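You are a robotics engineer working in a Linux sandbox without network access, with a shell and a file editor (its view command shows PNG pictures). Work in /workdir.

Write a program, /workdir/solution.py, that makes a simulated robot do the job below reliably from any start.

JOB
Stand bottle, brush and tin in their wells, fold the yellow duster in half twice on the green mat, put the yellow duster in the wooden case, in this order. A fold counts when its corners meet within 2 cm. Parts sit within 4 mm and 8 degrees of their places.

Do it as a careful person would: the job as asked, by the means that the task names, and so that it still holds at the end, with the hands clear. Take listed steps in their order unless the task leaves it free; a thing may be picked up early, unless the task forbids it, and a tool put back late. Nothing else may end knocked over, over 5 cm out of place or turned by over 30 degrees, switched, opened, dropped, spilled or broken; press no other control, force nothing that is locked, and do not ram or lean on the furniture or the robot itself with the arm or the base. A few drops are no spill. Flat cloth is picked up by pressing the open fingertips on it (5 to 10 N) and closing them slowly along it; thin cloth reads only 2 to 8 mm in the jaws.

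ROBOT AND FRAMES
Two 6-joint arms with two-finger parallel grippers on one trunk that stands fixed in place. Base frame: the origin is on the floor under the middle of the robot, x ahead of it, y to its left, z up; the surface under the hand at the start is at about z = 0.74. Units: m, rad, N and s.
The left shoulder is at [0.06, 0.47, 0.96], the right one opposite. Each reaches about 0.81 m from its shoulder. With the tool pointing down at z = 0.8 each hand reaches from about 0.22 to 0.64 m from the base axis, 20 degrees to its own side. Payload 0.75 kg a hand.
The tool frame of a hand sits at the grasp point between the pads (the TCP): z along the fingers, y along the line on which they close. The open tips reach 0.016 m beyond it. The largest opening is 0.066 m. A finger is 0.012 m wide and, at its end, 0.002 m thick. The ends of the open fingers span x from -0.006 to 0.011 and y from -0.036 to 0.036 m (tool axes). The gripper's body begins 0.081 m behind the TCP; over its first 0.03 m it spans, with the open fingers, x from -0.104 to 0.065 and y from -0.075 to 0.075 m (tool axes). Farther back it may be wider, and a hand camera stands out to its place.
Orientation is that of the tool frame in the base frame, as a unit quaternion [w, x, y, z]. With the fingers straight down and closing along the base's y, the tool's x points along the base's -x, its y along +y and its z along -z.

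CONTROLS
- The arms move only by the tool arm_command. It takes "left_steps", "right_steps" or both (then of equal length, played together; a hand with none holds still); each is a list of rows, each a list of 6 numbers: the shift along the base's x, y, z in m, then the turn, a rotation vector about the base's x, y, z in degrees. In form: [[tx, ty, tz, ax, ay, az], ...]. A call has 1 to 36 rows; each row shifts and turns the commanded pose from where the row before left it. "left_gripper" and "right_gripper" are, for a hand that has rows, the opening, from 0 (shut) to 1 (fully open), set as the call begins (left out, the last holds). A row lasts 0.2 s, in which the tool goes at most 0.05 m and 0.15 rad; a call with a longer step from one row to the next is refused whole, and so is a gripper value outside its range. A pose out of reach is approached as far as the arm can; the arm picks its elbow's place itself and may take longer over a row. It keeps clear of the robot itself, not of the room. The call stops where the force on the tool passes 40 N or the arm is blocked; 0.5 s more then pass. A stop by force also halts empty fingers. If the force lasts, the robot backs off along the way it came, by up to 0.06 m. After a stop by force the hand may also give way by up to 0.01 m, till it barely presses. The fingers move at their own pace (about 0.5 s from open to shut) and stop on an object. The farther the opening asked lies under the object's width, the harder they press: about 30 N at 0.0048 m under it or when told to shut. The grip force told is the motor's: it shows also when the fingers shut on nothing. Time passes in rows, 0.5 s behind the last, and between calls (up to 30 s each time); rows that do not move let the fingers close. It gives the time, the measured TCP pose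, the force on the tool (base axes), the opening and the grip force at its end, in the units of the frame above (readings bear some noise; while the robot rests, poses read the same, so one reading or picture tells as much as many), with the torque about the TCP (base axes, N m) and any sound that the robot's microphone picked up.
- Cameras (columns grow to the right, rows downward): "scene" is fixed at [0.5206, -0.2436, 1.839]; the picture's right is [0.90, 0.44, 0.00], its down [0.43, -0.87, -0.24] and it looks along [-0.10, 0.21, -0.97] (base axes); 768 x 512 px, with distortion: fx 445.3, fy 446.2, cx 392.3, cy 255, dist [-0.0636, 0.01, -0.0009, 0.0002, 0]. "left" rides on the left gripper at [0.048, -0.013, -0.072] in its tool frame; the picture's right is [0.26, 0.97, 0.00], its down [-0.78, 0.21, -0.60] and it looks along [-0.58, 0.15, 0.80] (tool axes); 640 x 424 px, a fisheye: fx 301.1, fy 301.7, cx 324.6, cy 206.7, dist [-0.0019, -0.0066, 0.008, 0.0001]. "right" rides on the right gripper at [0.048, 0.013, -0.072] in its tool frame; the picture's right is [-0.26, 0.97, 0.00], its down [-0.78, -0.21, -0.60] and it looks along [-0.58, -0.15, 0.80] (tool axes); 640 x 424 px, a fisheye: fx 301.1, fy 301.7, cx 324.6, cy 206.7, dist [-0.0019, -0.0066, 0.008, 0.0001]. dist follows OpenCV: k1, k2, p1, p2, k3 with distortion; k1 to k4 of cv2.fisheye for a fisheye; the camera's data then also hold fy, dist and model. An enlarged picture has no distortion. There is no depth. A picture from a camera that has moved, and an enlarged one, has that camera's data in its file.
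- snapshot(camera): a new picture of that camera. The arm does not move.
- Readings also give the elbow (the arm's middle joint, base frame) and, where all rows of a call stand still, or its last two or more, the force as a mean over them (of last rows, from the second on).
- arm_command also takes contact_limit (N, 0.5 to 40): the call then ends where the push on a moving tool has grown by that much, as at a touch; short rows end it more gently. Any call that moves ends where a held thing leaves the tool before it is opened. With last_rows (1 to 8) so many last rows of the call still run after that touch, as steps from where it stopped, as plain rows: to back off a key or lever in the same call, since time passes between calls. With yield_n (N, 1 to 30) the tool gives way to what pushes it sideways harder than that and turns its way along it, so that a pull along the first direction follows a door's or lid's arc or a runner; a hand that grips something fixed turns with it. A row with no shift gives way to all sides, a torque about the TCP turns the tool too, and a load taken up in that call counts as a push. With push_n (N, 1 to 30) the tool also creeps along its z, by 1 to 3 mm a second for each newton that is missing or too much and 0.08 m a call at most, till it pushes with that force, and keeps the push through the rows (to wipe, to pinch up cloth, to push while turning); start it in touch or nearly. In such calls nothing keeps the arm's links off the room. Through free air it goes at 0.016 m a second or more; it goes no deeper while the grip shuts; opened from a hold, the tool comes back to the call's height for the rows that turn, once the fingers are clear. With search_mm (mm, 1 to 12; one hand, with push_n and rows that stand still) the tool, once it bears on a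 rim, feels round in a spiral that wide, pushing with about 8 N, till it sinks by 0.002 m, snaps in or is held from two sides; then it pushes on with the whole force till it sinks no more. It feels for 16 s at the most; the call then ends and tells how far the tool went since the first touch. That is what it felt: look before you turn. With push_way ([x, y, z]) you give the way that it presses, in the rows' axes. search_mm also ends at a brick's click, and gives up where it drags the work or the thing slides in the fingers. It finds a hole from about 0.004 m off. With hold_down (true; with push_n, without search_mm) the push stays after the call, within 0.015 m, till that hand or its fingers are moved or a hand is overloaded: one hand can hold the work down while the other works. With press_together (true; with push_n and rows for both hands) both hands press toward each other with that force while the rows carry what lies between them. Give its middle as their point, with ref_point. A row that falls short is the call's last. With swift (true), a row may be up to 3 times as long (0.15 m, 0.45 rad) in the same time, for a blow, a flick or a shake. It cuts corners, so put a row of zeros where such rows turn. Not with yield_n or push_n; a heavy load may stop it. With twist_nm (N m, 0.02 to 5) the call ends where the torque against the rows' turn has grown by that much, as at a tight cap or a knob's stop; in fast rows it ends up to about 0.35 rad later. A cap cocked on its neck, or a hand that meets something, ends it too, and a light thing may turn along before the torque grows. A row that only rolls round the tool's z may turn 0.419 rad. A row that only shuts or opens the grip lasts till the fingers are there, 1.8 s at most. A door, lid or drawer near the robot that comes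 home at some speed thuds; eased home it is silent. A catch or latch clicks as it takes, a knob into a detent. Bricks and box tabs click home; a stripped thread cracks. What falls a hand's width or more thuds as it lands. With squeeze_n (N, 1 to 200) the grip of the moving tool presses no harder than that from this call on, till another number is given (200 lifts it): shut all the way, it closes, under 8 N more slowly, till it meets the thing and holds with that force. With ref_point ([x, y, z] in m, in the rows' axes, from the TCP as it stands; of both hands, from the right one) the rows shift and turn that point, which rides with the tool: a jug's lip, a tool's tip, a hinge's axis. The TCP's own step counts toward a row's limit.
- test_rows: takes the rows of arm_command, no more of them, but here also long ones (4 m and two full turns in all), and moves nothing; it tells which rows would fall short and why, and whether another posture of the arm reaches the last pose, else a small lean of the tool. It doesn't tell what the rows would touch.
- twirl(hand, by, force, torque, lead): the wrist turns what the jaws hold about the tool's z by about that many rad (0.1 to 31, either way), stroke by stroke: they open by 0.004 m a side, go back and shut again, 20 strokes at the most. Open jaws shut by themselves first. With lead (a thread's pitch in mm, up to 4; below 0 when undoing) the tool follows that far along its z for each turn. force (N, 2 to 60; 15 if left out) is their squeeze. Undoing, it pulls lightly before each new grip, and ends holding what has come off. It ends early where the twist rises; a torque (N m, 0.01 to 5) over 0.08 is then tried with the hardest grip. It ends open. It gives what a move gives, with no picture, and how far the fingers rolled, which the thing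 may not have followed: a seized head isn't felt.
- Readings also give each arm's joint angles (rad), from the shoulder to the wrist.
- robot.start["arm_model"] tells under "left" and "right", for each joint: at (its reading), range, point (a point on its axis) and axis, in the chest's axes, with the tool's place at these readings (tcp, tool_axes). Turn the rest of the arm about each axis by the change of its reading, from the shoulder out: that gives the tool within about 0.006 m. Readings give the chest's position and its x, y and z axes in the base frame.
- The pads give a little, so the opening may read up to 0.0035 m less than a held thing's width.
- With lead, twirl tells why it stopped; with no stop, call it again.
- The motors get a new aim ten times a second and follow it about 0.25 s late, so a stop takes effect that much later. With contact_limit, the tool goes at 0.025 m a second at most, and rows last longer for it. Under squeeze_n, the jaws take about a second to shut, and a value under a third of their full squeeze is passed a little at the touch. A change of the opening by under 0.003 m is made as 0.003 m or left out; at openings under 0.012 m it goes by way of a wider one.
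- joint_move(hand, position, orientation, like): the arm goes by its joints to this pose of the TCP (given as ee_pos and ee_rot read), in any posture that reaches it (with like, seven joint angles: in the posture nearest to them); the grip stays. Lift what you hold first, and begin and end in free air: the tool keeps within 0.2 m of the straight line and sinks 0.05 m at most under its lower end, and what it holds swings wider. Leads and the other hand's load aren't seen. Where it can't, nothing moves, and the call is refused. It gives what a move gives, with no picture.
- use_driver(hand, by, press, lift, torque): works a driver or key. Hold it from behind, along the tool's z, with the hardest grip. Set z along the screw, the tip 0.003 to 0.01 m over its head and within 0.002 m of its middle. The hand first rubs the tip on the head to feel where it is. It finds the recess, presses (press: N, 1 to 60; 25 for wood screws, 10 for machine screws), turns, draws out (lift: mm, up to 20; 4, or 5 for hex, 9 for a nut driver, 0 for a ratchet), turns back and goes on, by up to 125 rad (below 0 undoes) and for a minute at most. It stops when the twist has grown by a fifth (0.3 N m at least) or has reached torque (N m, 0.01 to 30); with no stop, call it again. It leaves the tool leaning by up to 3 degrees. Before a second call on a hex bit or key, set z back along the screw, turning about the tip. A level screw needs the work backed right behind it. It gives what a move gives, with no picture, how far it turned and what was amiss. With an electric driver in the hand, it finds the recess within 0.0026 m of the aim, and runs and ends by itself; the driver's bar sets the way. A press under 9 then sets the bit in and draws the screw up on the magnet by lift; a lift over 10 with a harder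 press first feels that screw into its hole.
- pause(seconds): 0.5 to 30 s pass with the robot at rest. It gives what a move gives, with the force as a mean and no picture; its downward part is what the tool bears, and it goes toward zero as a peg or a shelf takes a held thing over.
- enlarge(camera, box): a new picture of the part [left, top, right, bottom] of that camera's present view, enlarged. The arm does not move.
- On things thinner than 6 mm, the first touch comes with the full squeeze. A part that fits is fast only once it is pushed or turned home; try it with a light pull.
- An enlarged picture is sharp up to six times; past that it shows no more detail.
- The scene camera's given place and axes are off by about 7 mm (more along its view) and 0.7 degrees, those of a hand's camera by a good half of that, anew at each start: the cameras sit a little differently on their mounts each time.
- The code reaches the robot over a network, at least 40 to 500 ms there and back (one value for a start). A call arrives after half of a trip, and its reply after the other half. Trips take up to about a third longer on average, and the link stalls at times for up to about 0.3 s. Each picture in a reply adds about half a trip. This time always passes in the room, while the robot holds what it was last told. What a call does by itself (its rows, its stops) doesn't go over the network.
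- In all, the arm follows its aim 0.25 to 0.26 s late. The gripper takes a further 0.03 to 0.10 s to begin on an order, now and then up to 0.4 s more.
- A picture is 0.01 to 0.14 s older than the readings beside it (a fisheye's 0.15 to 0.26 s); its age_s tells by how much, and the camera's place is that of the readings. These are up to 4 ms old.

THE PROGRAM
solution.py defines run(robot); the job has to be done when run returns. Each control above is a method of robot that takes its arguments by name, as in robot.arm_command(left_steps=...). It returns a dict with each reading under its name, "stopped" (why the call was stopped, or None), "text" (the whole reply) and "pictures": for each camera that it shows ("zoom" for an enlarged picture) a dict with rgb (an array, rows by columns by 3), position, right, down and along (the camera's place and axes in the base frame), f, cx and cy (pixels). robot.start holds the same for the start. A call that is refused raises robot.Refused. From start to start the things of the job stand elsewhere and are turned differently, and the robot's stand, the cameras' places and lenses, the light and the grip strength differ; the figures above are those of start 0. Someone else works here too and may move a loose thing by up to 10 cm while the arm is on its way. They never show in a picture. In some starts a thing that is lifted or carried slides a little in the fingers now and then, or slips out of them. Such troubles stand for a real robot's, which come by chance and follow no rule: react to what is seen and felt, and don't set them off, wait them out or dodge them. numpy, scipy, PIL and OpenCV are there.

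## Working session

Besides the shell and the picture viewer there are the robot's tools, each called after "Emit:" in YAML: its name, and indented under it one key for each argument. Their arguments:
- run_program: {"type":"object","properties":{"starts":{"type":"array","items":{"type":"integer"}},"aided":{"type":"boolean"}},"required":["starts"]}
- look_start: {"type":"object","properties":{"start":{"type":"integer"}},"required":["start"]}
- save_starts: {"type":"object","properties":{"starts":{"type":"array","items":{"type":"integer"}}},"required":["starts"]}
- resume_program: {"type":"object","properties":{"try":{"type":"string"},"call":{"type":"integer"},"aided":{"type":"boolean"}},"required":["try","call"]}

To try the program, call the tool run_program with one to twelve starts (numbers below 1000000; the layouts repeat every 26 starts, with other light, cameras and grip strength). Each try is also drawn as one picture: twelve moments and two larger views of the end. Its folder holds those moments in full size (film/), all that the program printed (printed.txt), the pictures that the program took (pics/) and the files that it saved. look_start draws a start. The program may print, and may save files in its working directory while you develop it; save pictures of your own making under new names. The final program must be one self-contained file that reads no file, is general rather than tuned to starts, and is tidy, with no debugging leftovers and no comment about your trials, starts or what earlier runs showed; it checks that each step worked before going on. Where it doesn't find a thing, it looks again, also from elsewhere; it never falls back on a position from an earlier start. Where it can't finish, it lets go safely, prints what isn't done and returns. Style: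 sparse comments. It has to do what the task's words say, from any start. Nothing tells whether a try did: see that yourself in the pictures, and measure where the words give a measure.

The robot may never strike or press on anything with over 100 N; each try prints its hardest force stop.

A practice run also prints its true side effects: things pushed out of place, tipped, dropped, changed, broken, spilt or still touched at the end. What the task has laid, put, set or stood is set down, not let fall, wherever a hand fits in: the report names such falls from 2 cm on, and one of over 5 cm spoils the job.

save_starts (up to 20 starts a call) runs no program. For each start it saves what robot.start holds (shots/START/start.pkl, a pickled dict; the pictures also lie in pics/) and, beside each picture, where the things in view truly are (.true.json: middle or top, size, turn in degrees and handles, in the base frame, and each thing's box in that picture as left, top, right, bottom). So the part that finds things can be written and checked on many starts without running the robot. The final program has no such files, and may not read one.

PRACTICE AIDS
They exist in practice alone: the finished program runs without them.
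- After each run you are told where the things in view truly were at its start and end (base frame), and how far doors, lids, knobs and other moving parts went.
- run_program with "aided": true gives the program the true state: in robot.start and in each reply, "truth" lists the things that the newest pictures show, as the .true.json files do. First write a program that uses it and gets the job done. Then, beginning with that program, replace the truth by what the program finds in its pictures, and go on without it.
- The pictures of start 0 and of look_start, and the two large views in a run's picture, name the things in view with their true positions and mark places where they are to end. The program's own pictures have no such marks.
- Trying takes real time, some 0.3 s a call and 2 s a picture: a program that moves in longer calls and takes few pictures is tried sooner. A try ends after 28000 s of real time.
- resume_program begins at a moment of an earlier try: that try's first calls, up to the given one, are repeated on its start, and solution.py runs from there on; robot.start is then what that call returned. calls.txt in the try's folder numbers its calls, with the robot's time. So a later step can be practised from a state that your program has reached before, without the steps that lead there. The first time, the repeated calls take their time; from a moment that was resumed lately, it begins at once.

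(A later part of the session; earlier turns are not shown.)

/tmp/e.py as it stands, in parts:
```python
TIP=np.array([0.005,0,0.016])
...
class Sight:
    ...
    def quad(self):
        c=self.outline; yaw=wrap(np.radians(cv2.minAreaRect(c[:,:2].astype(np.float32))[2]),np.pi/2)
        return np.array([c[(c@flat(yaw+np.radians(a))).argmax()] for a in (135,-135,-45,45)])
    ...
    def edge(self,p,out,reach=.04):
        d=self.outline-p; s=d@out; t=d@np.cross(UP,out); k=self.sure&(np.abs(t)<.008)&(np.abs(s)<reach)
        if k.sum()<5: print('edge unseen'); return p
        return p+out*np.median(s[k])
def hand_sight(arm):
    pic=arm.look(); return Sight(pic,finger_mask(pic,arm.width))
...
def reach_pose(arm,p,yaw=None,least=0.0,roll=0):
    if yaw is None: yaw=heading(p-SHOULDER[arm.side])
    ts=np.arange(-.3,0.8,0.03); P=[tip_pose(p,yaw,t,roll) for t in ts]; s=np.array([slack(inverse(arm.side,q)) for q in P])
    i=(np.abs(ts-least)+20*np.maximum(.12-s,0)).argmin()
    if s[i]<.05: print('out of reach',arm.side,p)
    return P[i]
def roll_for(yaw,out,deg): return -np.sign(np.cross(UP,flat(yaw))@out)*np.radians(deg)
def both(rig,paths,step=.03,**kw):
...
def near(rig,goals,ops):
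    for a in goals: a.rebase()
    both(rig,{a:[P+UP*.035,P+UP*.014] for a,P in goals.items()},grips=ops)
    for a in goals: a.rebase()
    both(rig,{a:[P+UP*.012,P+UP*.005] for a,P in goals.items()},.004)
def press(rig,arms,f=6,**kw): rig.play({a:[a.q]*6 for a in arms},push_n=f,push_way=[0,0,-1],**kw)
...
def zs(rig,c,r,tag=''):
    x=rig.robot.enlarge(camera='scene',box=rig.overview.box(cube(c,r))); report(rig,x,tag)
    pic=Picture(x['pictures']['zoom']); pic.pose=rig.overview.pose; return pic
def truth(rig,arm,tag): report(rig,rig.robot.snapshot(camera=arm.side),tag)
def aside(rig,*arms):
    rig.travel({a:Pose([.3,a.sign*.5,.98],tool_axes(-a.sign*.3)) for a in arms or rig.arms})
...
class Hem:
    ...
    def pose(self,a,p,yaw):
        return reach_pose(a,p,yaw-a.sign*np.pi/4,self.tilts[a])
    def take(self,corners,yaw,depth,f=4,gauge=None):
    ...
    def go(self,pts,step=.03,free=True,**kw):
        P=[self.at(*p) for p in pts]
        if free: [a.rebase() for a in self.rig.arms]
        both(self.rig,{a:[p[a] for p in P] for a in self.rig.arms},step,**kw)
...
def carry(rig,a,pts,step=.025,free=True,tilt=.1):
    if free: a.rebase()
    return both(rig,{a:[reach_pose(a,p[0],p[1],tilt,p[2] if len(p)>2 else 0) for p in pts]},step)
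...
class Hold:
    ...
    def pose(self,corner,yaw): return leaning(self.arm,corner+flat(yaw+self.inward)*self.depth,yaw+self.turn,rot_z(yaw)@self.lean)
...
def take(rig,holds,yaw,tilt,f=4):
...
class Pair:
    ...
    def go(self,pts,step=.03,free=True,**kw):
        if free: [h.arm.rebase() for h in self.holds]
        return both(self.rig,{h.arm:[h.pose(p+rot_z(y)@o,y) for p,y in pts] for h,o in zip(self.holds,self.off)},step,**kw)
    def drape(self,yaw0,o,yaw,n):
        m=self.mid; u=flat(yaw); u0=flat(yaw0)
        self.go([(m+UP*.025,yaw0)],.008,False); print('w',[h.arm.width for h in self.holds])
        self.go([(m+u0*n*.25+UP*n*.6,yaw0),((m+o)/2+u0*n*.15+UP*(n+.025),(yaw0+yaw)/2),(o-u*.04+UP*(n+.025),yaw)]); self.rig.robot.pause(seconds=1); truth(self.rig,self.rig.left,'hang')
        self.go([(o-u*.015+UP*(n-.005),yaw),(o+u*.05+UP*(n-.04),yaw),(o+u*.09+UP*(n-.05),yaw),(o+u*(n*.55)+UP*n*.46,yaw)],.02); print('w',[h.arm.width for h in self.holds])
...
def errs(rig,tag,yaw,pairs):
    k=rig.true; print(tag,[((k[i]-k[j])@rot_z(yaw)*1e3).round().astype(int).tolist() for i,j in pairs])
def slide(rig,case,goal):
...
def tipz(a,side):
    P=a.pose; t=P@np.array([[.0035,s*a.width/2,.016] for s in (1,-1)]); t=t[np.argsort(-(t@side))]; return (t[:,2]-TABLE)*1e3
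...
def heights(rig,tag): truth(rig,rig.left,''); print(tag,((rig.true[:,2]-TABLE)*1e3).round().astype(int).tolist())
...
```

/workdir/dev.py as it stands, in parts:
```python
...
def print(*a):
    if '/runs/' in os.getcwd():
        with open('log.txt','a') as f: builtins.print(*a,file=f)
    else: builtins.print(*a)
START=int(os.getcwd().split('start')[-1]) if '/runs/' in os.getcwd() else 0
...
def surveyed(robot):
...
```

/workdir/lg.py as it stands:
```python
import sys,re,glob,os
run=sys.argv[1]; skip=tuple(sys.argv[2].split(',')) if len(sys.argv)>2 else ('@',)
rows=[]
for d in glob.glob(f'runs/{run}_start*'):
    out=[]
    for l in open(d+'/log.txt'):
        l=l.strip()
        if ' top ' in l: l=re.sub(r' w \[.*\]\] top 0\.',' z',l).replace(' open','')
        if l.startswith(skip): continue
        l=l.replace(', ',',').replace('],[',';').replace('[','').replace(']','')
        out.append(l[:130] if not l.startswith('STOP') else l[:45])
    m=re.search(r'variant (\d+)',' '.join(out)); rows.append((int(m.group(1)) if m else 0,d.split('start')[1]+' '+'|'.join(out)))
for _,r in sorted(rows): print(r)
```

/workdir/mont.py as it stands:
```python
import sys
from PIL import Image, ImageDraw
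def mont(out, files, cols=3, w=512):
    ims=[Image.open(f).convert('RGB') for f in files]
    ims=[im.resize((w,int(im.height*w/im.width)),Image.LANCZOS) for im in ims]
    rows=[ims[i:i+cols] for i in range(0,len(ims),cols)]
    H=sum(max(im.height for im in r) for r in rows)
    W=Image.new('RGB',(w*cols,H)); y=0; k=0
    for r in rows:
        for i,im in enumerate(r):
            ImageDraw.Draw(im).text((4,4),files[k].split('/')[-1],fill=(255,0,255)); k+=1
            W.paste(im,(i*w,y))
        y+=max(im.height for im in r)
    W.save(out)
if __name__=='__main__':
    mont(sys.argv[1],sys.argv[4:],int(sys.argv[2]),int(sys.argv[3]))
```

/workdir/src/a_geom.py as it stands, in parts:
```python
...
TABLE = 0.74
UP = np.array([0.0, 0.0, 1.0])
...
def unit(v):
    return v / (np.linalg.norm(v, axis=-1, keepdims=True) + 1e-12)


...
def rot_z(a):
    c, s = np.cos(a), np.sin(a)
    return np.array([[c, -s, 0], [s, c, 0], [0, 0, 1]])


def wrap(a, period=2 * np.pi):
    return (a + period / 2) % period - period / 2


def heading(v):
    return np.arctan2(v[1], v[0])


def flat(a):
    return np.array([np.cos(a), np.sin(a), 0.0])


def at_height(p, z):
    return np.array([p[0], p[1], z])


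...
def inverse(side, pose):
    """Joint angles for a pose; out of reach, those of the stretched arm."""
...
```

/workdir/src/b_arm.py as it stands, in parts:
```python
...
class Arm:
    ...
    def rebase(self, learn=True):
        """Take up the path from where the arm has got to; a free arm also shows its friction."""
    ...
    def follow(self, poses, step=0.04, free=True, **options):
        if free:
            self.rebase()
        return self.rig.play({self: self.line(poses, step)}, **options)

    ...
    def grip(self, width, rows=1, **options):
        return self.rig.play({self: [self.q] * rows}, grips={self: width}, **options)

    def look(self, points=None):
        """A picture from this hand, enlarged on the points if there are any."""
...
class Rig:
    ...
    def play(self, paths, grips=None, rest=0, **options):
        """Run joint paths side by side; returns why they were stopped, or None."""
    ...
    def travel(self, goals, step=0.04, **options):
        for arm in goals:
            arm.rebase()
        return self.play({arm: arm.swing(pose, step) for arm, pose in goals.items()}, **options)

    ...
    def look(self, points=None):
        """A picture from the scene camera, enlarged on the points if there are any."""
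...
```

View /workdir/v/a.png

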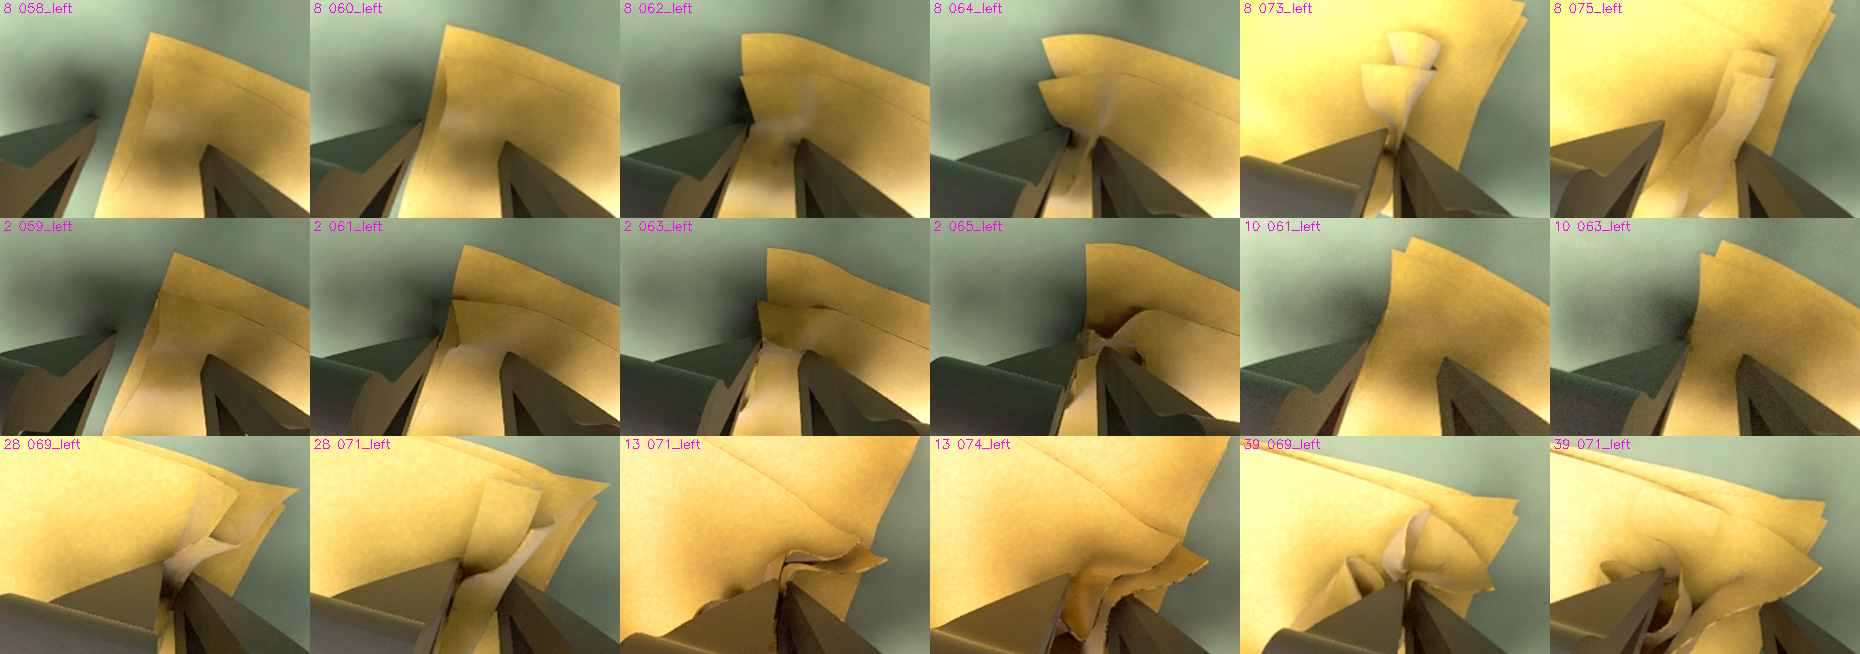

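```bash
cd /workdir; cat >> cl6.py <<'E'
def edge_take(rig,a,E,inward,h,outer,inner,f,roll=2,shift=.6):
    op=outer+inner; p=E+inward*(inner-op/2); P=reach_pose(a,p,h,0,roll_for(h,-inward,roll))
    near(rig,{a:P},{a:op}); press(rig,[a],f,hold_down=True); z=tipz(a,inward)
    d=inward*shift*op/2; rows=[list(map(float,np.r_[d/5,0,0,0]))]*5+[[0]*6]*3
    kw={a.side+'_gripper':0,'push_n':f,'push_way':[0,0,-1]}
    rig.state=rig.robot.arm_command(**{a.side+'_steps':rows},squeeze_n=30,**kw); a.command=a.command+d; a.q=inverse(a.side,a.aim+d); w=a.width
    if w>.01: rig.state=rig.robot.arm_command(**{a.side+'_steps':rows[-3:]},squeeze_n=200,**kw)
    print('etake',z.round(1),tipz(a,inward).round(1),w,a.width,((a.pose@TIP-E)@inward*1e3).round()); return p+d
def carry_edge(rig,T,e1,e2,home,lat,inner,f,roll):
    L=rig.left; k=np.array([T(i) for i in range(4)]); m=k.mean(0); d1,d2=(k-m)@e1,(k-m)@e2
    if np.ptp(d1)>.04 or np.ptp(d2)>.04: return
    E=m+e1*d1.min()+e2*(d2.max()+lat); h=wrap(heading(e1)+np.pi/2+.9,np.pi)-.9
    rig.travel({L:reach_pose(L,E+e1*.02,h)+UP*.05},grips={L:.06},rest=1); E=hand_sight(L).edge(E,-e1)
    p=edge_take(rig,L,E,e1,h,.007,inner,f,roll); L.look()
    turn=wrap(-np.pi/2-heading(e1)); n=.145-inner; g=-Y; o=home+[-.095,.073,.005]+rot_z(turn)@(E+e1*inner-m)
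    carry(rig,L,[(p+UP*.05,h)],.008,False,0); heights(rig,'z4')
    t=h+turn; carry(rig,L,[(p+e1*.04+UP*.1,h),(p+e1*.06+UP*(n+.07),h),(o+g*(n-.01)+UP*(n+.07),t)],.02,True,0)
    carry(rig,L,[(o+g*(n-.01)+UP*(n+.01),t),(o+g*(n-.05)+UP*(n-.02),t),(o+g*.015+UP*.04,t),(o+UP*.012,t)],.015,True,0); L.look()
    L.grip(.03,3); L.look(); L.follow([L.aim-g*.035+UP*.004,L.aim-g*.045+UP*.05],.01); aside(rig,L); zs(rig,home+[-.02,0,0],[.12,.12,0],'CASE'); errs(rig,'e3',np.pi/2,[(0,3),(1,3),(2,3)])
def fold1(rig,d=.022,mode=0):
    L,R=rig.arms; q=np.pi/4
    A,B,C,D=k=Sight(zs(rig,[.5,-.15,TABLE],[.3,.35,0],'')).quad(); gauge=(k-rig.true).mean(0)*[1,1,0]
    T=lambda i: at_height(rig.true[i].reshape(-1,3).mean(0)+gauge,TABLE)
    yaw=heading(D-A+C-B); H=[Hold(L,A,-q,-q,[-.1,.1],d),Hold(R,B,q,q,[-.1,-.1],d)]; take(rig,H,yaw,.15)
    P=Pair(rig,H,yaw); y=-q; o=np.array([.355,.063,TABLE]); P.drape(yaw,o,y,.253-d*.7); zs(rig,o+flat(y)*.06,[.2,.2,.05],'')
    m=T([2,3]); y=heading(np.cross(T(3)-T(2),UP)); u=flat(y)
    P.go([(m+u*.09+UP*.09,y),(m+u*.025+UP*.04,y)],.015); truth(rig,L,''); R.look(); K=T(3),T(2); k0=rig.true
    P.go([(T([2,3])+UP*.02,y)],.01); z=[.005,.014,.005][mode]
    [a.rebase() for a in rig.arms]; both(rig,{h.arm:[h.pose(k+UP*z,y)] for h,k in zip(H,K)},.006); truth(rig,L,''); R.look(); errs(rig,'held',y,[(0,3),(1,2)])
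    print('tip',[((h.arm.pose@TIP-h.pose(k+UP*z,y)@TIP)@rot_z(y)*1e3).round().astype(int).tolist() for h,k in zip(H,K)])
    op=2*d+.006 if mode<2 else .02; rig.play({a:[a.q]*4 for a in rig.arms},grips={a:op for a in rig.arms}); truth(rig,L,''); R.look(); errs(rig,'open',y,[(0,3),(1,2)])
    both(rig,{h.arm:[h.arm.aim-flat(y+h.inward)*.004+UP*.02,h.arm.aim+UP*.06] for h in H},.01)
    aside(rig); s=Sight(zs(rig,o+flat(y)*.06,[.18,.18,0],'FOLD1'),low=(.17,-.6),high=(.8,.19)); errs(rig,'e1',y,[(0,3),(1,2)])
    print('moved',((rig.true-k0)[[3,2]]@rot_z(y)*1e3)[:,:2].round().astype(int).tolist())
    c=s.outline; k=np.array([c[(c@flat(y+np.radians(a))).argmax()] for a in (135,-135,-45,45)])
    return k,T
E
sed -i "s/def truth(rig,arm,tag): report(rig,rig.robot.snapshot(camera=arm.side),tag)/def truth(rig,arm,tag): report(rig,rig.robot.snapshot(camera=arm.side),tag if tag!='hang' else '')/; s/def shut(rig,arms,f=6): \(.*\)/def shut(rig,arms,f=6):\n    \1\n    if max(a.width for a in arms)>.008: print('stall',[a.width for a in arms]); rig.play({a:[a.q]*4 for a in arms},grips={a:0 for a in arms},push_n=f,push_way=[0,0,-1],squeeze_n=200)/" cl2.py
cat > e19.py <<'E'
def run(robot):
    rig,case=surveyed(robot); L,R=rig.arms; q=np.pi/4
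    V=[2,8,10,3,13,22,28,34,36,29,39,48].index(START); inner=[.034,.044,.054][V%3]; shift=[0,.7][V//3%2]; rel=V//6; print('variant',V,inner,shift,rel)
    home=np.array([.46,.33,TABLE]); slide(rig,case,home); aside(rig)
    k,T=fold1(rig,[.022,.017][V%2],V//4)
    S1,S0,F0,F1=k; s=unit(S1-S0+F1-F0); v=np.cross(s,UP); h=heading(v); lat=.042; E=T([1,2])+v*lat; G=T([0,3]); k0=rig.true
    rig.travel({L:reach_pose(L,E+s*.02,h)+UP*.05},grips={L:.06},rest=1); E=hand_sight(L).edge(E,-s); cut=(T([1,2])-E)@s
    p=edge_take(rig,L,E,s,h,.007,inner,6,2,shift); L.look()
    carry(rig,L,[(p+UP*.015,h)],.008,False,0); b=G+v*lat-s*(inner-cut+.003); r=(b-p)@s/2
    P=[(p+(b-p)*(1-np.cos(t*np.pi))/2+UP*(.014+(r-.012)*np.sin(t*np.pi)),h) for t in np.linspace(0,1,9)[1:]]
    carry(rig,L,P[:3],.015,True,0); heights(rig,'z'); carry(rig,L,P[3:],.015,True,0); truth(rig,L,''); errs(rig,'held',heading(s),[(1,3),(2,3)])
    L.grip([.03,.016][rel],3); L.look()
    L.follow([[L.aim+s*(inner+.02),L.aim+s*(inner+.03)+UP*.05],[L.aim+s*(inner+.015)+UP*.02,L.aim+s*(inner+.025)+UP*.06]][rel],.01); aside(rig)
    zs(rig,S1+(v-s)*.06,[.1,.1,0],'FOLD2'); errs(rig,'e2',heading(s),[(0,3),(1,3),(2,3)]); print('Dmoved',((rig.true-k0)[3]@rot_z(heading(s))*1e3).round())
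    carry_edge(rig,T,-s,v,home,.025,[.045,.056][V%2],6,[3,6][V//2%2])
E
cat cl2.py cl3.py cl4.py cl5.py cl6.py e19.py > /tmp/e.py && ./mk.sh /tmp/e.py; grep -A3 "def shut" cl2.py | cut -c1-100
```

```text
def shut(rig,arms,f=6):
    rig.play({a:[a.q]*8 for a in arms},grips={a:0 for a in arms},push_n=f,push_way=[0,0,-1],squeeze_
    if max(a.width for a in arms)>.008: print('stall',[a.width for a in arms]); rig.play({a:[a.q]*4 
def pinch(rig,goals,ops,f=6):
```

Emit:
run_program:
  starts: [2,8,10,3,13,22,28,34,36,29,39,48]
  aided: true

```text
start 2: the program ran to its end; ended at 113 s after 70 calls; force stops 1, the hardest at 40 N; side effects: none; picture: runs/027_start2/film.png
truly, at the start (base frame, m): fluid bottle middle [0.62, 0.411, 0.782], turned -1.0 degrees; record brush middle [0.516, 0.405, 0.759], turned -2.0 degrees; putty tin middle [0.314, 0.382, 0.757], turned -145.0 degrees; yellow duster middle [0.555, -0.097, 0.74], its own corners [[0.384, 0.004, 0.741], [0.474, -0.271, 0.741], [0.717, -0.196, 0.741], [0.627, 0.078, 0.743]], 100% lying open; green mat top [0.435, 0.07, 0.74], turned 90.0 degrees; wooden case top [0.496, 0.21, 0.745], turned -90.0 degrees
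truly, at the end (base frame, m): fluid bottle middle [0.62, 0.411, 0.782], turned -1.0 degrees; record brush middle [0.493, 0.449, 0.759], turned 0.0 degrees; putty tin middle [0.308, 0.384, 0.757], turned -137.0 degrees; yellow duster middle [0.41, 0.33, 0.753], its own corners [[0.352, 0.388, 0.747], [0.357, 0.4, 0.749], [0.361, 0.405, 0.753], [0.365, 0.391, 0.746]], 27% lying open; green mat top [0.435, 0.07, 0.74], turned 90.0 degrees; wooden case top [0.429, 0.329, 0.745], turned -90.0 degrees; switch spacer middle [0.475, -0.568, 0.807], turned -90.0 degrees; switch spacer middle [0.475, -0.568, 0.783], turned -90.0 degrees; green wafer middle [0.475, -0.6, 0.795], turned -90.0 degrees; switch spacer middle [0.475, -0.632, 0.807], turned -90.0 degrees; selector base middle [0.475, -0.6, 0.8], turned -90.0 degrees; scrap tray middle [0.49, -0.4, 0.752], turned -90.0 degrees; wooden case middle [0.458, 0.329, 0.755], turned -90.0 degrees; new wafer middle [0.45, -0.795, 0.765], turned -90.0 degrees; burnt wafer middle [0.61, -0.61, 0.743], turned -98.0 degrees; scale plate middle [0.545, -0.795, 0.764], turned -90.0 degrees

start 8: the program ran to its end; ended at 92 s after 52 calls; force stops 0; side effects: none; picture: runs/027_start8/film.png
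truly, at the start (base frame, m): fluid bottle middle [0.702, 0.256, 0.782], turned 22.0 degrees; record brush middle [0.578, 0.409, 0.759], turned -168.0 degrees; putty tin middle [0.467, 0.426, 0.757], turned 88.0 degrees; yellow duster middle [0.501, -0.119, 0.74], its own corners [[0.337, -0.006, 0.741], [0.408, -0.287, 0.741], [0.655, -0.23, 0.741], [0.584, 0.051, 0.743]], 100% lying open; green mat top [0.435, 0.07, 0.74], turned 90.0 degrees; wooden case top [0.496, 0.21, 0.745], turned -90.0 degrees; wooden case middle [0.525, 0.21, 0.755], turned -90.0 degrees
truly, at the end (base frame, m): fluid bottle middle [0.702, 0.256, 0.782], turned 22.0 degrees; record brush middle [0.567, 0.439, 0.759], turned 178.0 degrees; putty tin middle [0.464, 0.447, 0.757], turned 76.0 degrees; yellow duster middle [0.478, 0.057, 0.746], its own corners [[0.459, 0.145, 0.745], [0.547, 0.136, 0.745], [0.526, 0.137, 0.744], [0.486, 0.134, 0.741]], 31% lying open; green mat top [0.435, 0.07, 0.74], turned 90.0 degrees; wooden case top [0.431, 0.323, 0.745], turned -92.0 degrees; selector base middle [0.475, -0.6, 0.8], turned -90.0 degrees; scrap tray middle [0.49, -0.4, 0.752], turned -90.0 degrees; wooden case middle [0.46, 0.322, 0.755], turned -92.0 degrees; new wafer middle [0.45, -0.795, 0.765], turned -90.0 degrees; scale plate middle [0.545, -0.795, 0.764], turned -90.0 degrees

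start 10: the program ran to its end; ended at 126 s after 69 calls; force stops 0; side effects: none; picture: runs/027_start10/film.png
truly, at the start (base frame, m): fluid bottle middle [0.644, 0.43, 0.782], turned 54.0 degrees; record brush middle [0.479, 0.422, 0.759], turned 15.0 degrees; putty tin middle [0.575, 0.385, 0.757], turned -39.0 degrees; yellow duster middle [0.55, -0.104, 0.74], its own corners [[0.44, 0.063, 0.741], [0.401, -0.224, 0.741], [0.651, -0.264, 0.741], [0.691, 0.022, 0.743]], 100% lying open; green mat top [0.435, 0.07, 0.74], turned 90.0 degrees; wooden case top [0.496, 0.21, 0.745], turned -90.0 degrees; wooden case middle [0.525, 0.21, 0.755], turned -90.0 degrees
truly, at the end (base frame, m): fluid bottle middle [0.644, 0.43, 0.782], turned 54.0 degrees; record brush middle [0.476, 0.438, 0.759], turned -1.0 degrees; putty tin middle [0.564, 0.441, 0.757], turned -89.0 degrees; yellow duster middle [0.423, 0.257, 0.758], its own corners [[0.494, 0.183, 0.741], [0.373, 0.38, 0.746], [0.376, 0.399, 0.763], [0.48, 0.173, 0.741]], 33% lying open; green mat top [0.435, 0.07, 0.74], turned 90.0 degrees; wooden case top [0.429, 0.318, 0.745], turned -91.0 degrees; switch spacer middle [0.475, -0.568, 0.807], turned -90.0 degrees; switch spacer middle [0.475, -0.568, 0.783], turned -90.0 degrees; green wafer middle [0.475, -0.6, 0.795], turned -90.0 degrees; switch spacer middle [0.475, -0.632, 0.807], turned -90.0 degrees; selector base middle [0.475, -0.6, 0.8], turned -90.0 degrees; scrap tray middle [0.49, -0.4, 0.752], turned -90.0 degrees; wooden case middle [0.458, 0.318, 0.755], turned -91.0 degrees; new wafer middle [0.45, -0.795, 0.765], turned -90.0 degrees; burnt wafer middle [0.61, -0.61, 0.743], turned -98.0 degrees; scale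 plate middle [0.545, -0.795, 0.764], turned -90.0 degrees

start 3: the program ran to its end; ended at 91 s after 52 calls; force stops 0; side effects: rc cloth is still touched; picture: runs/027_start3/film.png
truly, at the start (base frame, m): fluid bottle middle [0.598, 0.371, 0.782], turned 158.0 degrees; record brush middle [0.685, 0.352, 0.759], turned 141.0 degrees; putty tin middle [0.308, 0.308, 0.757], turned 151.0 degrees; yellow duster middle [0.498, -0.175, 0.74], its own corners [[0.372, -0.02, 0.741], [0.362, -0.309, 0.741], [0.615, -0.323, 0.741], [0.625, -0.035, 0.743]], 100% lying open; green mat top [0.435, 0.02, 0.74], turned 90.0 degrees; wooden case top [0.496, 0.16, 0.745], turned -90.0 degrees
truly, at the end (base frame, m): fluid bottle middle [0.587, 0.438, 0.782], turned 105.0 degrees; record brush middle [0.685, 0.352, 0.759], turned 141.0 degrees; yellow duster middle [0.519, 0.054, 0.751], its own corners [[0.615, 0.093, 0.742], [0.447, 0.08, 0.761], [0.391, 0.028, 0.741], [0.581, 0.081, 0.741]], 28% lying open; green mat top [0.435, 0.02, 0.74], turned 90.0 degrees; wooden case top [0.427, 0.319, 0.745], turned -91.0 degrees; switch spacer middle [0.475, -0.618, 0.807], turned -90.0 degrees; wooden case middle [0.456, 0.319, 0.755], turned -91.0 degrees; switch spacer middle [0.475, -0.618, 0.783], turned -90.0 degrees; green wafer middle [0.475, -0.65, 0.795], turned -90.0 degrees; switch spacer middle [0.475, -0.682, 0.807], turned -90.0 degrees; scrap tray middle [0.49, -0.45, 0.752], turned -90.0 degrees; selector base middle [0.475, -0.65, 0.8], turned -90.0 degrees; burnt wafer middle [0.61, -0.66, 0.743], turned -98.0 degrees; new wafer middle [0.45, -0.845, 0.765], turned -90.0 degrees

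start 13: the program ran to its end; ended at 144 s after 69 calls; force stops 1, the hardest at 45 N; side effects: none; picture: runs/027_start13/film.png
truly, at the start (base frame, m): fluid bottle middle [0.661, 0.303, 0.782], turned -94.0 degrees; record brush middle [0.467, 0.367, 0.759], turned -27.0 degrees; putty tin middle [0.346, 0.286, 0.757], turned -169.0 degrees; yellow duster middle [0.499, -0.167, 0.74], its own corners [[0.367, -0.018, 0.741], [0.369, -0.307, 0.741], [0.622, -0.31, 0.741], [0.62, -0.021, 0.743]], 100% lying open; green mat top [0.435, 0.02, 0.74], turned 90.0 degrees; wooden case top [0.496, 0.16, 0.745], turned -90.0 degrees; wooden case middle [0.525, 0.16, 0.755], turned -90.0 degrees
truly, at the end (base frame, m): fluid bottle middle [0.661, 0.303, 0.782], turned -94.0 degrees; record brush middle [0.437, 0.474, 0.759], turned -20.0 degrees; putty tin middle [0.308, 0.304, 0.757], turned -111.0 degrees; yellow duster middle [0.422, 0.25, 0.758], its own corners [[0.523, 0.159, 0.743], [0.358, 0.357, 0.746], [0.365, 0.364, 0.747], [0.521, 0.159, 0.741]], 33% lying open; green mat top [0.435, 0.02, 0.74], turned 90.0 degrees; wooden case top [0.429, 0.324, 0.745], turned -90.0 degrees; switch spacer middle [0.475, -0.618, 0.807], turned -90.0 degrees; switch spacer middle [0.475, -0.618, 0.783], turned -90.0 degrees; green wafer middle [0.475, -0.65, 0.795], turned -90.0 degrees; switch spacer middle [0.475, -0.682, 0.807], turned -90.0 degrees; scrap tray middle [0.49, -0.45, 0.752], turned -90.0 degrees; selector base middle [0.475, -0.65, 0.8], turned -90.0 degrees; wooden case middle [0.458, 0.324, 0.755], turned -90.0 degrees; burnt wafer middle [0.61, -0.66, 0.743], turned -98.0 degrees; new wafer middle [0.45, -0.845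, 0.765], turned -90.0 degrees

start 22: the program ran to its end; ended at 87 s after 52 calls; force stops 0; side effects: none; picture: runs/027_start22/film.png
truly, at the start (base frame, m): fluid bottle middle [0.701, 0.239, 0.782], turned -169.0 degrees; record brush middle [0.372, 0.361, 0.759], turned 133.0 degrees; putty tin middle [0.455, 0.34, 0.757], turned 44.0 degrees; yellow duster middle [0.549, -0.145, 0.74], its own corners [[0.435, 0.018, 0.741], [0.403, -0.27, 0.741], [0.655, -0.303, 0.741], [0.686, -0.015, 0.743]], 100% lying open; green mat top [0.435, 0.02, 0.74], turned 90.0 degrees; wooden case top [0.496, 0.16, 0.745], turned -90.0 degrees; wooden case middle [0.525, 0.16, 0.755], turned -90.0 degrees
truly, at the end (base frame, m): fluid bottle middle [0.701, 0.239, 0.782], turned -169.0 degrees; record brush middle [0.328, 0.466, 0.759], turned 147.0 degrees; putty tin middle [0.42, 0.475, 0.757], turned 20.0 degrees; yellow duster middle [0.455, 0.034, 0.747], its own corners [[0.443, 0.123, 0.741], [0.496, 0.113, 0.75], [0.473, 0.112, 0.751], [0.47, 0.12, 0.741]], 27% lying open; green mat top [0.435, 0.02, 0.74], turned 90.0 degrees; wooden case top [0.432, 0.325, 0.745], turned -91.0 degrees; green wafer middle [0.475, -0.65, 0.795], turned -90.0 degrees; switch spacer middle [0.475, -0.682, 0.807], turned -90.0 degrees; scrap tray middle [0.49, -0.45, 0.752], turned -90.0 degrees; selector base middle [0.475, -0.65, 0.8], turned -90.0 degrees; wooden case middle [0.461, 0.325, 0.755], turned -91.0 degrees; new wafer middle [0.45, -0.845, 0.765], turned -90.0 degrees

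start 28: the program ran to its end; ended at 112 s after 69 calls; force stops 0; side effects: none; picture: runs/027_start28/film.png
truly, at the start (base frame, m): fluid bottle middle [0.62, 0.411, 0.782], turned -1.0 degrees; record brush middle [0.516, 0.405, 0.759], turned -2.0 degrees; putty tin middle [0.314, 0.382, 0.757], turned -145.0 degrees; yellow duster middle [0.555, -0.097, 0.74], its own corners [[0.384, 0.004, 0.741], [0.474, -0.27, 0.741], [0.717, -0.196, 0.741], [0.627, 0.078, 0.743]], 100% lying open; green mat top [0.435, 0.07, 0.74], turned 90.0 degrees; wooden case top [0.496, 0.21, 0.745], turned -90.0 degrees; wooden case middle [0.525, 0.21, 0.755], turned -90.0 degrees
truly, at the end (base frame, m): fluid bottle middle [0.62, 0.411, 0.782], turned -1.0 degrees; record brush middle [0.495, 0.449, 0.759], turned 0.0 degrees; putty tin middle [0.305, 0.386, 0.757], turned -134.0 degrees; yellow duster middle [0.433, 0.257, 0.753], its own corners [[0.414, 0.121, 0.741], [0.369, 0.388, 0.746], [0.364, 0.385, 0.748], [0.403, 0.115, 0.741]], 47% lying open; green mat top [0.435, 0.07, 0.74], turned 90.0 degrees; wooden case top [0.426, 0.329, 0.745], turned -90.0 degrees; switch spacer middle [0.475, -0.568, 0.807], turned -90.0 degrees; switch spacer middle [0.475, -0.568, 0.783], turned -90.0 degrees; green wafer middle [0.475, -0.6, 0.795], turned -90.0 degrees; switch spacer middle [0.475, -0.632, 0.807], turned -90.0 degrees; selector base middle [0.475, -0.6, 0.8], turned -90.0 degrees; scrap tray middle [0.49, -0.4, 0.752], turned -90.0 degrees; wooden case middle [0.455, 0.329, 0.755], turned -90.0 degrees; new wafer middle [0.45, -0.795, 0.765], turned -90.0 degrees; burnt wafer middle [0.61, -0.61, 0.743], turned -98.0 degrees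; scale plate middle [0.545, -0.795, 0.764], turned -90.0 degrees

start 34: the program ran to its end; ended at 86 s after 52 calls; force stops 0; side effects: none; picture: runs/027_start34/film.png
truly, at the start (base frame, m): fluid bottle middle [0.702, 0.256, 0.782], turned 22.0 degrees; record brush middle [0.578, 0.409, 0.759], turned -168.0 degrees; putty tin middle [0.467, 0.426, 0.757], turned 88.0 degrees; yellow duster middle [0.501, -0.119, 0.74], its own corners [[0.337, -0.006, 0.741], [0.408, -0.287, 0.741], [0.655, -0.23, 0.741], [0.584, 0.051, 0.743]], 100% lying open; green mat top [0.435, 0.07, 0.74], turned 90.0 degrees; wooden case top [0.496, 0.21, 0.745], turned -90.0 degrees; wooden case middle [0.525, 0.21, 0.755], turned -90.0 degrees
truly, at the end (base frame, m): fluid bottle middle [0.702, 0.256, 0.782], turned 22.0 degrees; record brush middle [0.567, 0.439, 0.759], turned 179.0 degrees; putty tin middle [0.463, 0.446, 0.757], turned 73.0 degrees; yellow duster middle [0.448, 0.07, 0.747], its own corners [[0.468, 0.164, 0.741], [0.473, 0.133, 0.757], [0.326, 0.093, 0.743], [0.487, 0.159, 0.741]], 34% lying open; green mat top [0.435, 0.07, 0.74], turned 90.0 degrees; wooden case top [0.435, 0.322, 0.745], turned -91.0 degrees; switch spacer middle [0.475, -0.568, 0.807], turned -90.0 degrees; switch spacer middle [0.475, -0.568, 0.783], turned -90.0 degrees; green wafer middle [0.475, -0.6, 0.795], turned -90.0 degrees; switch spacer middle [0.475, -0.632, 0.807], turned -90.0 degrees; selector base middle [0.475, -0.6, 0.8], turned -90.0 degrees; scrap tray middle [0.49, -0.4, 0.752], turned -90.0 degrees; wooden case middle [0.464, 0.321, 0.755], turned -91.0 degrees; new wafer middle [0.45, -0.795, 0.765], turned -90.0 degrees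; burnt wafer middle [0.61, -0.61, 0.743], turned -98.0 degrees; scale plate middle [0.545, -0.795, 0.764], turned -90.0 degrees

start 36: the program ran to its end; ended at 102 s after 53 calls; force stops 0; side effects: none; picture: runs/027_start36/film.png
truly, at the start (base frame, m): fluid bottle middle [0.644, 0.43, 0.782], turned 54.0 degrees; record brush middle [0.479, 0.422, 0.759], turned 15.0 degrees; putty tin middle [0.575, 0.385, 0.757], turned -39.0 degrees; yellow duster middle [0.55, -0.104, 0.74], its own corners [[0.44, 0.063, 0.741], [0.401, -0.224, 0.741], [0.651, -0.264, 0.741], [0.691, 0.022, 0.743]], 100% lying open; green mat top [0.435, 0.07, 0.74], turned 90.0 degrees; wooden case top [0.496, 0.21, 0.745], turned -90.0 degrees; wooden case middle [0.525, 0.21, 0.755], turned -90.0 degrees
truly, at the end (base frame, m): fluid bottle middle [0.644, 0.43, 0.782], turned 54.0 degrees; record brush middle [0.476, 0.438, 0.759], turned -1.0 degrees; putty tin middle [0.565, 0.441, 0.757], turned -83.0 degrees; yellow duster middle [0.442, 0.028, 0.746], its own corners [[0.463, 0.133, 0.741], [0.479, 0.088, 0.762], [0.333, 0.062, 0.741], [0.49, 0.127, 0.741]], 36% lying open; green mat top [0.435, 0.07, 0.74], turned 90.0 degrees; wooden case top [0.429, 0.319, 0.745], turned -91.0 degrees; selector base middle [0.475, -0.6, 0.8], turned -90.0 degrees; scrap tray middle [0.49, -0.4, 0.752], turned -90.0 degrees; wooden case middle [0.458, 0.318, 0.755], turned -91.0 degrees; new wafer middle [0.45, -0.795, 0.765], turned -90.0 degrees; burnt wafer middle [0.61, -0.61, 0.743], turned -98.0 degrees; scale plate middle [0.545, -0.795, 0.764], turned -90.0 degrees

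start 29: the program ran to its end; ended at 120 s after 69 calls; force stops 0; side effects: none; picture: runs/027_start29/film.png
truly, at the start (base frame, m): fluid bottle middle [0.598, 0.371, 0.782], turned 158.0 degrees; record brush middle [0.685, 0.352, 0.759], turned 141.0 degrees; putty tin middle [0.308, 0.308, 0.757], turned 151.0 degrees; yellow duster middle [0.498, -0.175, 0.74], its own corners [[0.372, -0.02, 0.741], [0.362, -0.309, 0.741], [0.615, -0.323, 0.741], [0.625, -0.035, 0.743]], 100% lying open; green mat top [0.435, 0.02, 0.74], turned 90.0 degrees; wooden case top [0.496, 0.16, 0.745], turned -90.0 degrees
truly, at the end (base frame, m): fluid bottle middle [0.586, 0.448, 0.782], turned 94.0 degrees; record brush middle [0.685, 0.352, 0.759], turned 141.0 degrees; putty tin middle [0.301, 0.31, 0.757], turned 156.0 degrees; yellow duster middle [0.427, 0.278, 0.755], its own corners [[0.42, 0.203, 0.741], [0.38, 0.392, 0.745], [0.346, 0.404, 0.75], [0.43, 0.161, 0.741]], 48% lying open; green mat top [0.435, 0.02, 0.74], turned 90.0 degrees; wooden case top [0.423, 0.331, 0.745], turned -91.0 degrees; switch spacer middle [0.475, -0.618, 0.807], turned -90.0 degrees; switch spacer middle [0.475, -0.618, 0.783], turned -90.0 degrees; green wafer middle [0.475, -0.65, 0.795], turned -90.0 degrees; switch spacer middle [0.475, -0.682, 0.807], turned -90.0 degrees; scrap tray middle [0.49, -0.45, 0.752], turned -90.0 degrees; selector base middle [0.475, -0.65, 0.8], turned -90.0 degrees; wooden case middle [0.452, 0.331, 0.755], turned -91.0 degrees; burnt wafer middle [0.61, -0.66, 0.743], turned -98.0 degrees; new wafer middle [0.45, -0.845, 0.765], turned -90.0 degrees

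start 39: the program ran to its end; ended at 111 s after 69 calls; force stops 0; side effects: none; picture: runs/027_start39/film.png
truly, at the start (base frame, m): fluid bottle middle [0.661, 0.303, 0.782], turned -94.0 degrees; record brush middle [0.467, 0.367, 0.759], turned -27.0 degrees; putty tin middle [0.346, 0.286, 0.757], turned -169.0 degrees; yellow duster middle [0.499, -0.167, 0.74], its own corners [[0.367, -0.018, 0.741], [0.369, -0.307, 0.741], [0.622, -0.31, 0.741], [0.62, -0.021, 0.743]], 100% lying open; green mat top [0.435, 0.02, 0.74], turned 90.0 degrees; wooden case top [0.496, 0.16, 0.745], turned -90.0 degrees; wooden case middle [0.525, 0.16, 0.755], turned -90.0 degrees
truly, at the end (base frame, m): fluid bottle middle [0.661, 0.303, 0.782], turned -94.0 degrees; record brush middle [0.436, 0.472, 0.759], turned -24.0 degrees; putty tin middle [0.308, 0.303, 0.757], turned -114.0 degrees; yellow duster middle [0.442, 0.264, 0.753], its own corners [[0.443, 0.129, 0.741], [0.363, 0.386, 0.751], [0.357, 0.382, 0.755], [0.428, 0.123, 0.753]], 47% lying open; green mat top [0.435, 0.02, 0.74], turned 90.0 degrees; wooden case top [0.43, 0.325, 0.745], turned -90.0 degrees; switch spacer middle [0.475, -0.618, 0.807], turned -90.0 degrees; switch spacer middle [0.475, -0.618, 0.783], turned -90.0 degrees; green wafer middle [0.475, -0.65, 0.795], turned -90.0 degrees; switch spacer middle [0.475, -0.682, 0.807], turned -90.0 degrees; scrap tray middle [0.49, -0.45, 0.752], turned -90.0 degrees; selector base middle [0.475, -0.65, 0.8], turned -90.0 degrees; wooden case middle [0.459, 0.325, 0.755], turned -90.0 degrees; burnt wafer middle [0.61, -0.66, 0.743], turned -98.0 degrees; new wafer middle [0.45, -0.845, 0.765], turned -90.0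 degrees

start 48: the program ran to its end; ended at 121 s after 69 calls; force stops 0; side effects: none; picture: runs/027_start48/film.png
truly, at the start (base frame, m): fluid bottle middle [0.701, 0.239, 0.782], turned -169.0 degrees; record brush middle [0.372, 0.361, 0.759], turned 133.0 degrees; putty tin middle [0.455, 0.34, 0.757], turned 44.0 degrees; yellow duster middle [0.549, -0.145, 0.74], its own corners [[0.435, 0.018, 0.741], [0.403, -0.27, 0.741], [0.655, -0.303, 0.741], [0.686, -0.015, 0.743]], 100% lying open; green mat top [0.435, 0.02, 0.74], turned 90.0 degrees; wooden case top [0.496, 0.16, 0.745], turned -90.0 degrees; wooden case middle [0.525, 0.16, 0.755], turned -90.0 degrees
truly, at the end (base frame, m): fluid bottle middle [0.701, 0.239, 0.782], turned -169.0 degrees; record brush middle [0.338, 0.471, 0.759], turned 125.0 degrees; putty tin middle [0.418, 0.473, 0.757], turned 22.0 degrees; yellow duster middle [0.422, 0.254, 0.76], its own corners [[0.517, 0.177, 0.748], [0.391, 0.371, 0.745], [0.365, 0.375, 0.753], [0.509, 0.174, 0.741]], 29% lying open; green mat top [0.435, 0.02, 0.74], turned 90.0 degrees; wooden case top [0.431, 0.324, 0.745], turned -91.0 degrees; switch spacer middle [0.475, -0.618, 0.783], turned -90.0 degrees; green wafer middle [0.475, -0.65, 0.795], turned -90.0 degrees; switch spacer middle [0.475, -0.682, 0.807], turned -90.0 degrees; scrap tray middle [0.49, -0.45, 0.752], turned -90.0 degrees; selector base middle [0.475, -0.65, 0.8], turned -90.0 degrees; wooden case middle [0.46, 0.323, 0.755], turned -91.0 degrees; new wafer middle [0.45, -0.845, 0.765], turned -90.0 degrees
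```

```bash
cd /workdir; python3 lg.py 027 "FOLD1,w [,tail,hang"; f=""; for s in 2 8 10 3 13 22 28 34 36 29 39 48; do f="$f $(ls runs/027_start$s/pics/*zoom.png | sed -n 4p)"; done;  python3 mont.py v/a.png 4 400 $f
```

```text
2 variant 0 0.034 0 0|stall 0.0395,0.0017|held 11,-12,24;12,8,17|tip 3,3,17;-3,3,3|open -6,-8,1;6,5,7|e1 -6,-8,1;6,5,7|moved 0,0;-1,1|etake 3.4 2.  3.1 2.9 0.004 0.004 16.0|z 1,109,96,1|held -56,-9,27;-51,-7,18|FOLD2 z774 0.27 AD 12 BC 17 max 18|e2 -7,9,1;3,2,14;-10,10,6|Dmoved -13.  -1.   0.|etake 3.3 0.6 7.7 7.6 0.0027 0.0027 27.0|z4 52,69,78,52|CASE z777 0.27 AD 13 BC 8 max 20|e3 -3,13,1;9,8,3;14,4,7
8 variant 1 0.044 0 0|held 13,-2,18;10,3,6|tip 9,-1,7;2,-2,-2|open 1,-6,7;10,2,1|e1 1,-6,7;9,3,8|moved 2,-1;-9,8|etake  0.9 -0.6 0.8 0.7 0.0029 0.0029 22.0|z 6,109,108,1|held -43,-19,21;-45,-14,17|FOLD2 z765 0.31 AD 29 BC 21 max 88|e2 -15,25,4;49,-36,4;33,-22,3|Dmoved -12.  -4.   0.
10 variant 2 0.054 0 0|held 2,-3,8;5,7,11|tip -3,-1,1;1,0,0|open -6,-3,0;-12,20,1|e1 -6,-3,0;-8,11,2|moved 0,0;-1,1|etake 4.9 2.6 3.5 3.4 0.0032 0.0032 24.0|z 1,114,105,1|held -59,-18,28;-52,-18,16|FOLD2 z771 0.3 AD 17 BC 14 max 45|e2 -4,16,0;23,-19,7;9,-21,12|Dmoved -6.  0.  0.|etake 6.2 1.  3.4 3.2 0.0022 0.0022 19.0|z4 1,64,76,1|CASE z784 0.33 AD 17 BC 26 max 250|e3 10,-14,0;207,107,5;226,104,22
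3 variant 3 0.034 0.7 0|STOP stopped in row 18 (right hand): the held|held -17,12,12;-44,61,15|tip -11,9,-3;-1,-2,-1|open -19,20,4;-44,61,15|e1 -18,20,2;-45,61,15|moved 9,-7;0,0|edge unseen|etake  1.  -0.4 -0.2 -0.2 0.0 0.0 28.0|z 3,16,1,1|held -133,14,22;-181,-43,0|FOLD2 z78 0.28 AD 36 BC 79 max 233|e2 33,13,1;-134,-6,20;-188,-61,0|Dmoved  7. 23.  0.
13 variant 4 0.044 0.7 0|held 13,-5,21;6,8,21|tip 10,-1,0;2,-1,-1|open 11,2,3;-2,17,6|e1 11,2,3;-2,17,6|moved 0,0;0,0|etake 3.4 1.7 2.7 2.6 0.0021 0.0021 22.0|z 4,96,101,1|held -6,-14,41;-33,-36,45|FOLD2 z778 0.26 AD 2 BC 10 max 25|e2 -1,2,0;13,-15,10;5,-20,10|Dmoved -7.  1.  0.|etake 3.7 1.7 3.8 3.7 0.0023 0.0023 19.0|z4 3,71,75,1|CASE z789 0.33 AD 3 BC 10 max 259|e3 0,-2,2;198,163,5;205,156,6
22 variant 5 0.054 0.7 0|held -3,-10,12;8,-4,15|tip -11,-2,1;1,0,-1|open -18,-15,0;3,0,2|e1 -18,-15,0;3,0,2|moved 1,-1;-2,-1|etake 7.  4.7 6.  5.9 0.004 0.004 40.0|z 1,117,102,1|held -66,-1,32;-66,6,20|FOLD2 z777 0.27 AD 27 BC 23 max 55|e2 -15,23,0;11,-24,9;-4,-7,10|Dmoved -2.  1.  0.
28 variant 6 0.034 0 1|held 11,-13,24;14,5,21|tip 8,-1,0;0,0,0|open 3,-9,16;9,3,4|e1 3,-9,16;9,3,4|moved 1,0;-3,0|etake 3.6 2.3 3.9 3.7 0.0035 0.0035 16.0|z 13,110,97,1|held -54,-24,28;-52,-10,10|FOLD2 z779 0.27 AD 21 BC 23 max 43|e2 -14,11,11;20,-15,12;1,-5,20|Dmoved -12.   1.   0.|etake 5.4 0.  1.9 1.8 0.0018 0.0018 20.0|z4 11,69,66,1|CASE z774 0.47 AD 13 BC 6 max 275|e3 6,-11,0;273,34,5;270,39,7
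34 variant 7 0.044 0 1|held 8,1,13;11,11,17|tip 5,0,-5;2,-1,-1|open -1,-2,1;2,31,7|e1 -1,-2,1;2,31,6|moved 0,0;0,0|edge unseen|etake 1.7 0.2 0.2 0.1 0.0018 0.0018 15.0|z 1,107,1,1|held -43,-6,20;-164,58,2|FOLD2 z777 0.34 AD 20 BC 153 max 174|e2 -11,16,0;-28,-10,16;-164,58,2|Dmoved -3. -2.  0.
36 variant 8 0.054 0 1|held 5,-3,8;5,4,4|tip 5,-1,-1;2,-3,-2|open 7,-2,1;8,1,4|e1 0,-4,1;2,4,7|moved 1,0;-3,4|etake 3.2 1.2 2.1 1.8 0.0101 0.0101 23.0|z 1,100,1,1|held -63,-26,16;-160,50,0|FOLD2 z773 0.36 AD 28 BC 150 max 170|e2 -16,22,0;-34,-22,21;-161,54,0|Dmoved -3. -2.  0.
29 variant 9 0.034 0.7 1|held 22,-3,17;11,9,10|tip 14,3,1;0,0,0|open 21,0,5;16,26,8|e1 3,-6,12;17,27,10|moved -2,-1;-1,0|etake  0.2 -1.1 0.3 0.2 0.0023 0.0023 17.0|z 9,112,121,1|held 6,-21,3;-6,-1,12|FOLD2 z778 0.28 AD 12 BC 28 max 29|e2 -9,8,0;8,-16,0;-6,8,4|Dmoved -8. -1.  0.|etake 3.6 0.3 1.3 1.2 0.002 0.002 30.0|z4 5,51,62,1|CASE z779 0.48 AD 43 BC 36 max 257|e3 42,10,0;231,50,4;243,84,9
39 variant 10 0.044 0.7 1|held 9,-5,8;10,5,4|tip 8,-1,0;3,-7,-3|open 7,-4,3;15,0,2|e1 3,-6,1;11,3,2|moved -1,-1;-4,3|etake 3.8 1.9 3.2 3.1 0.0029 0.0029 25.0|z 1,120,107,1|held -46,-18,37;-49,-20,28|FOLD2 z768 0.29 AD 6 BC 10 max 30|e2 -1,6,0;25,-4,11;16,-2,7|Dmoved -6. -1.  0.|etake 5.9 0.5 1.7 1.5 0.0019 0.0019 22.0|z4 1,56,47,1|CASE z776 0.47 AD 20 BC 8 max 271|e3 6,-15,-12;263,65,-2;259,71,2
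48 variant 11 0.054 0.7 1|held 3,-6,14;4,7,5|tip 1,-2,1;1,1,1|open -3,-6,10;2,9,1|e1 -3,-6,10;1,9,3|moved 0,0;0,0|etake 5.5 2.9 3.5 3.4 0.0023 0.0023 33.0|z 10,125,100,1|held -38,-8,49;-70,-8,20|FOLD2 z78 0.26 AD 9 BC 6 max 24|e2 -1,5,7;11,-12,8;9,-17,7|Dmoved -3.  0.  0.|etake  5.5 -0.8 2.4 2.1 0.0031 0.0031 33.0|z4 8,73,67,1|CASE z789 0.29 AD 11 BC 27 max 250|e3 3,-8,7;197,118,4;201,144,12
```

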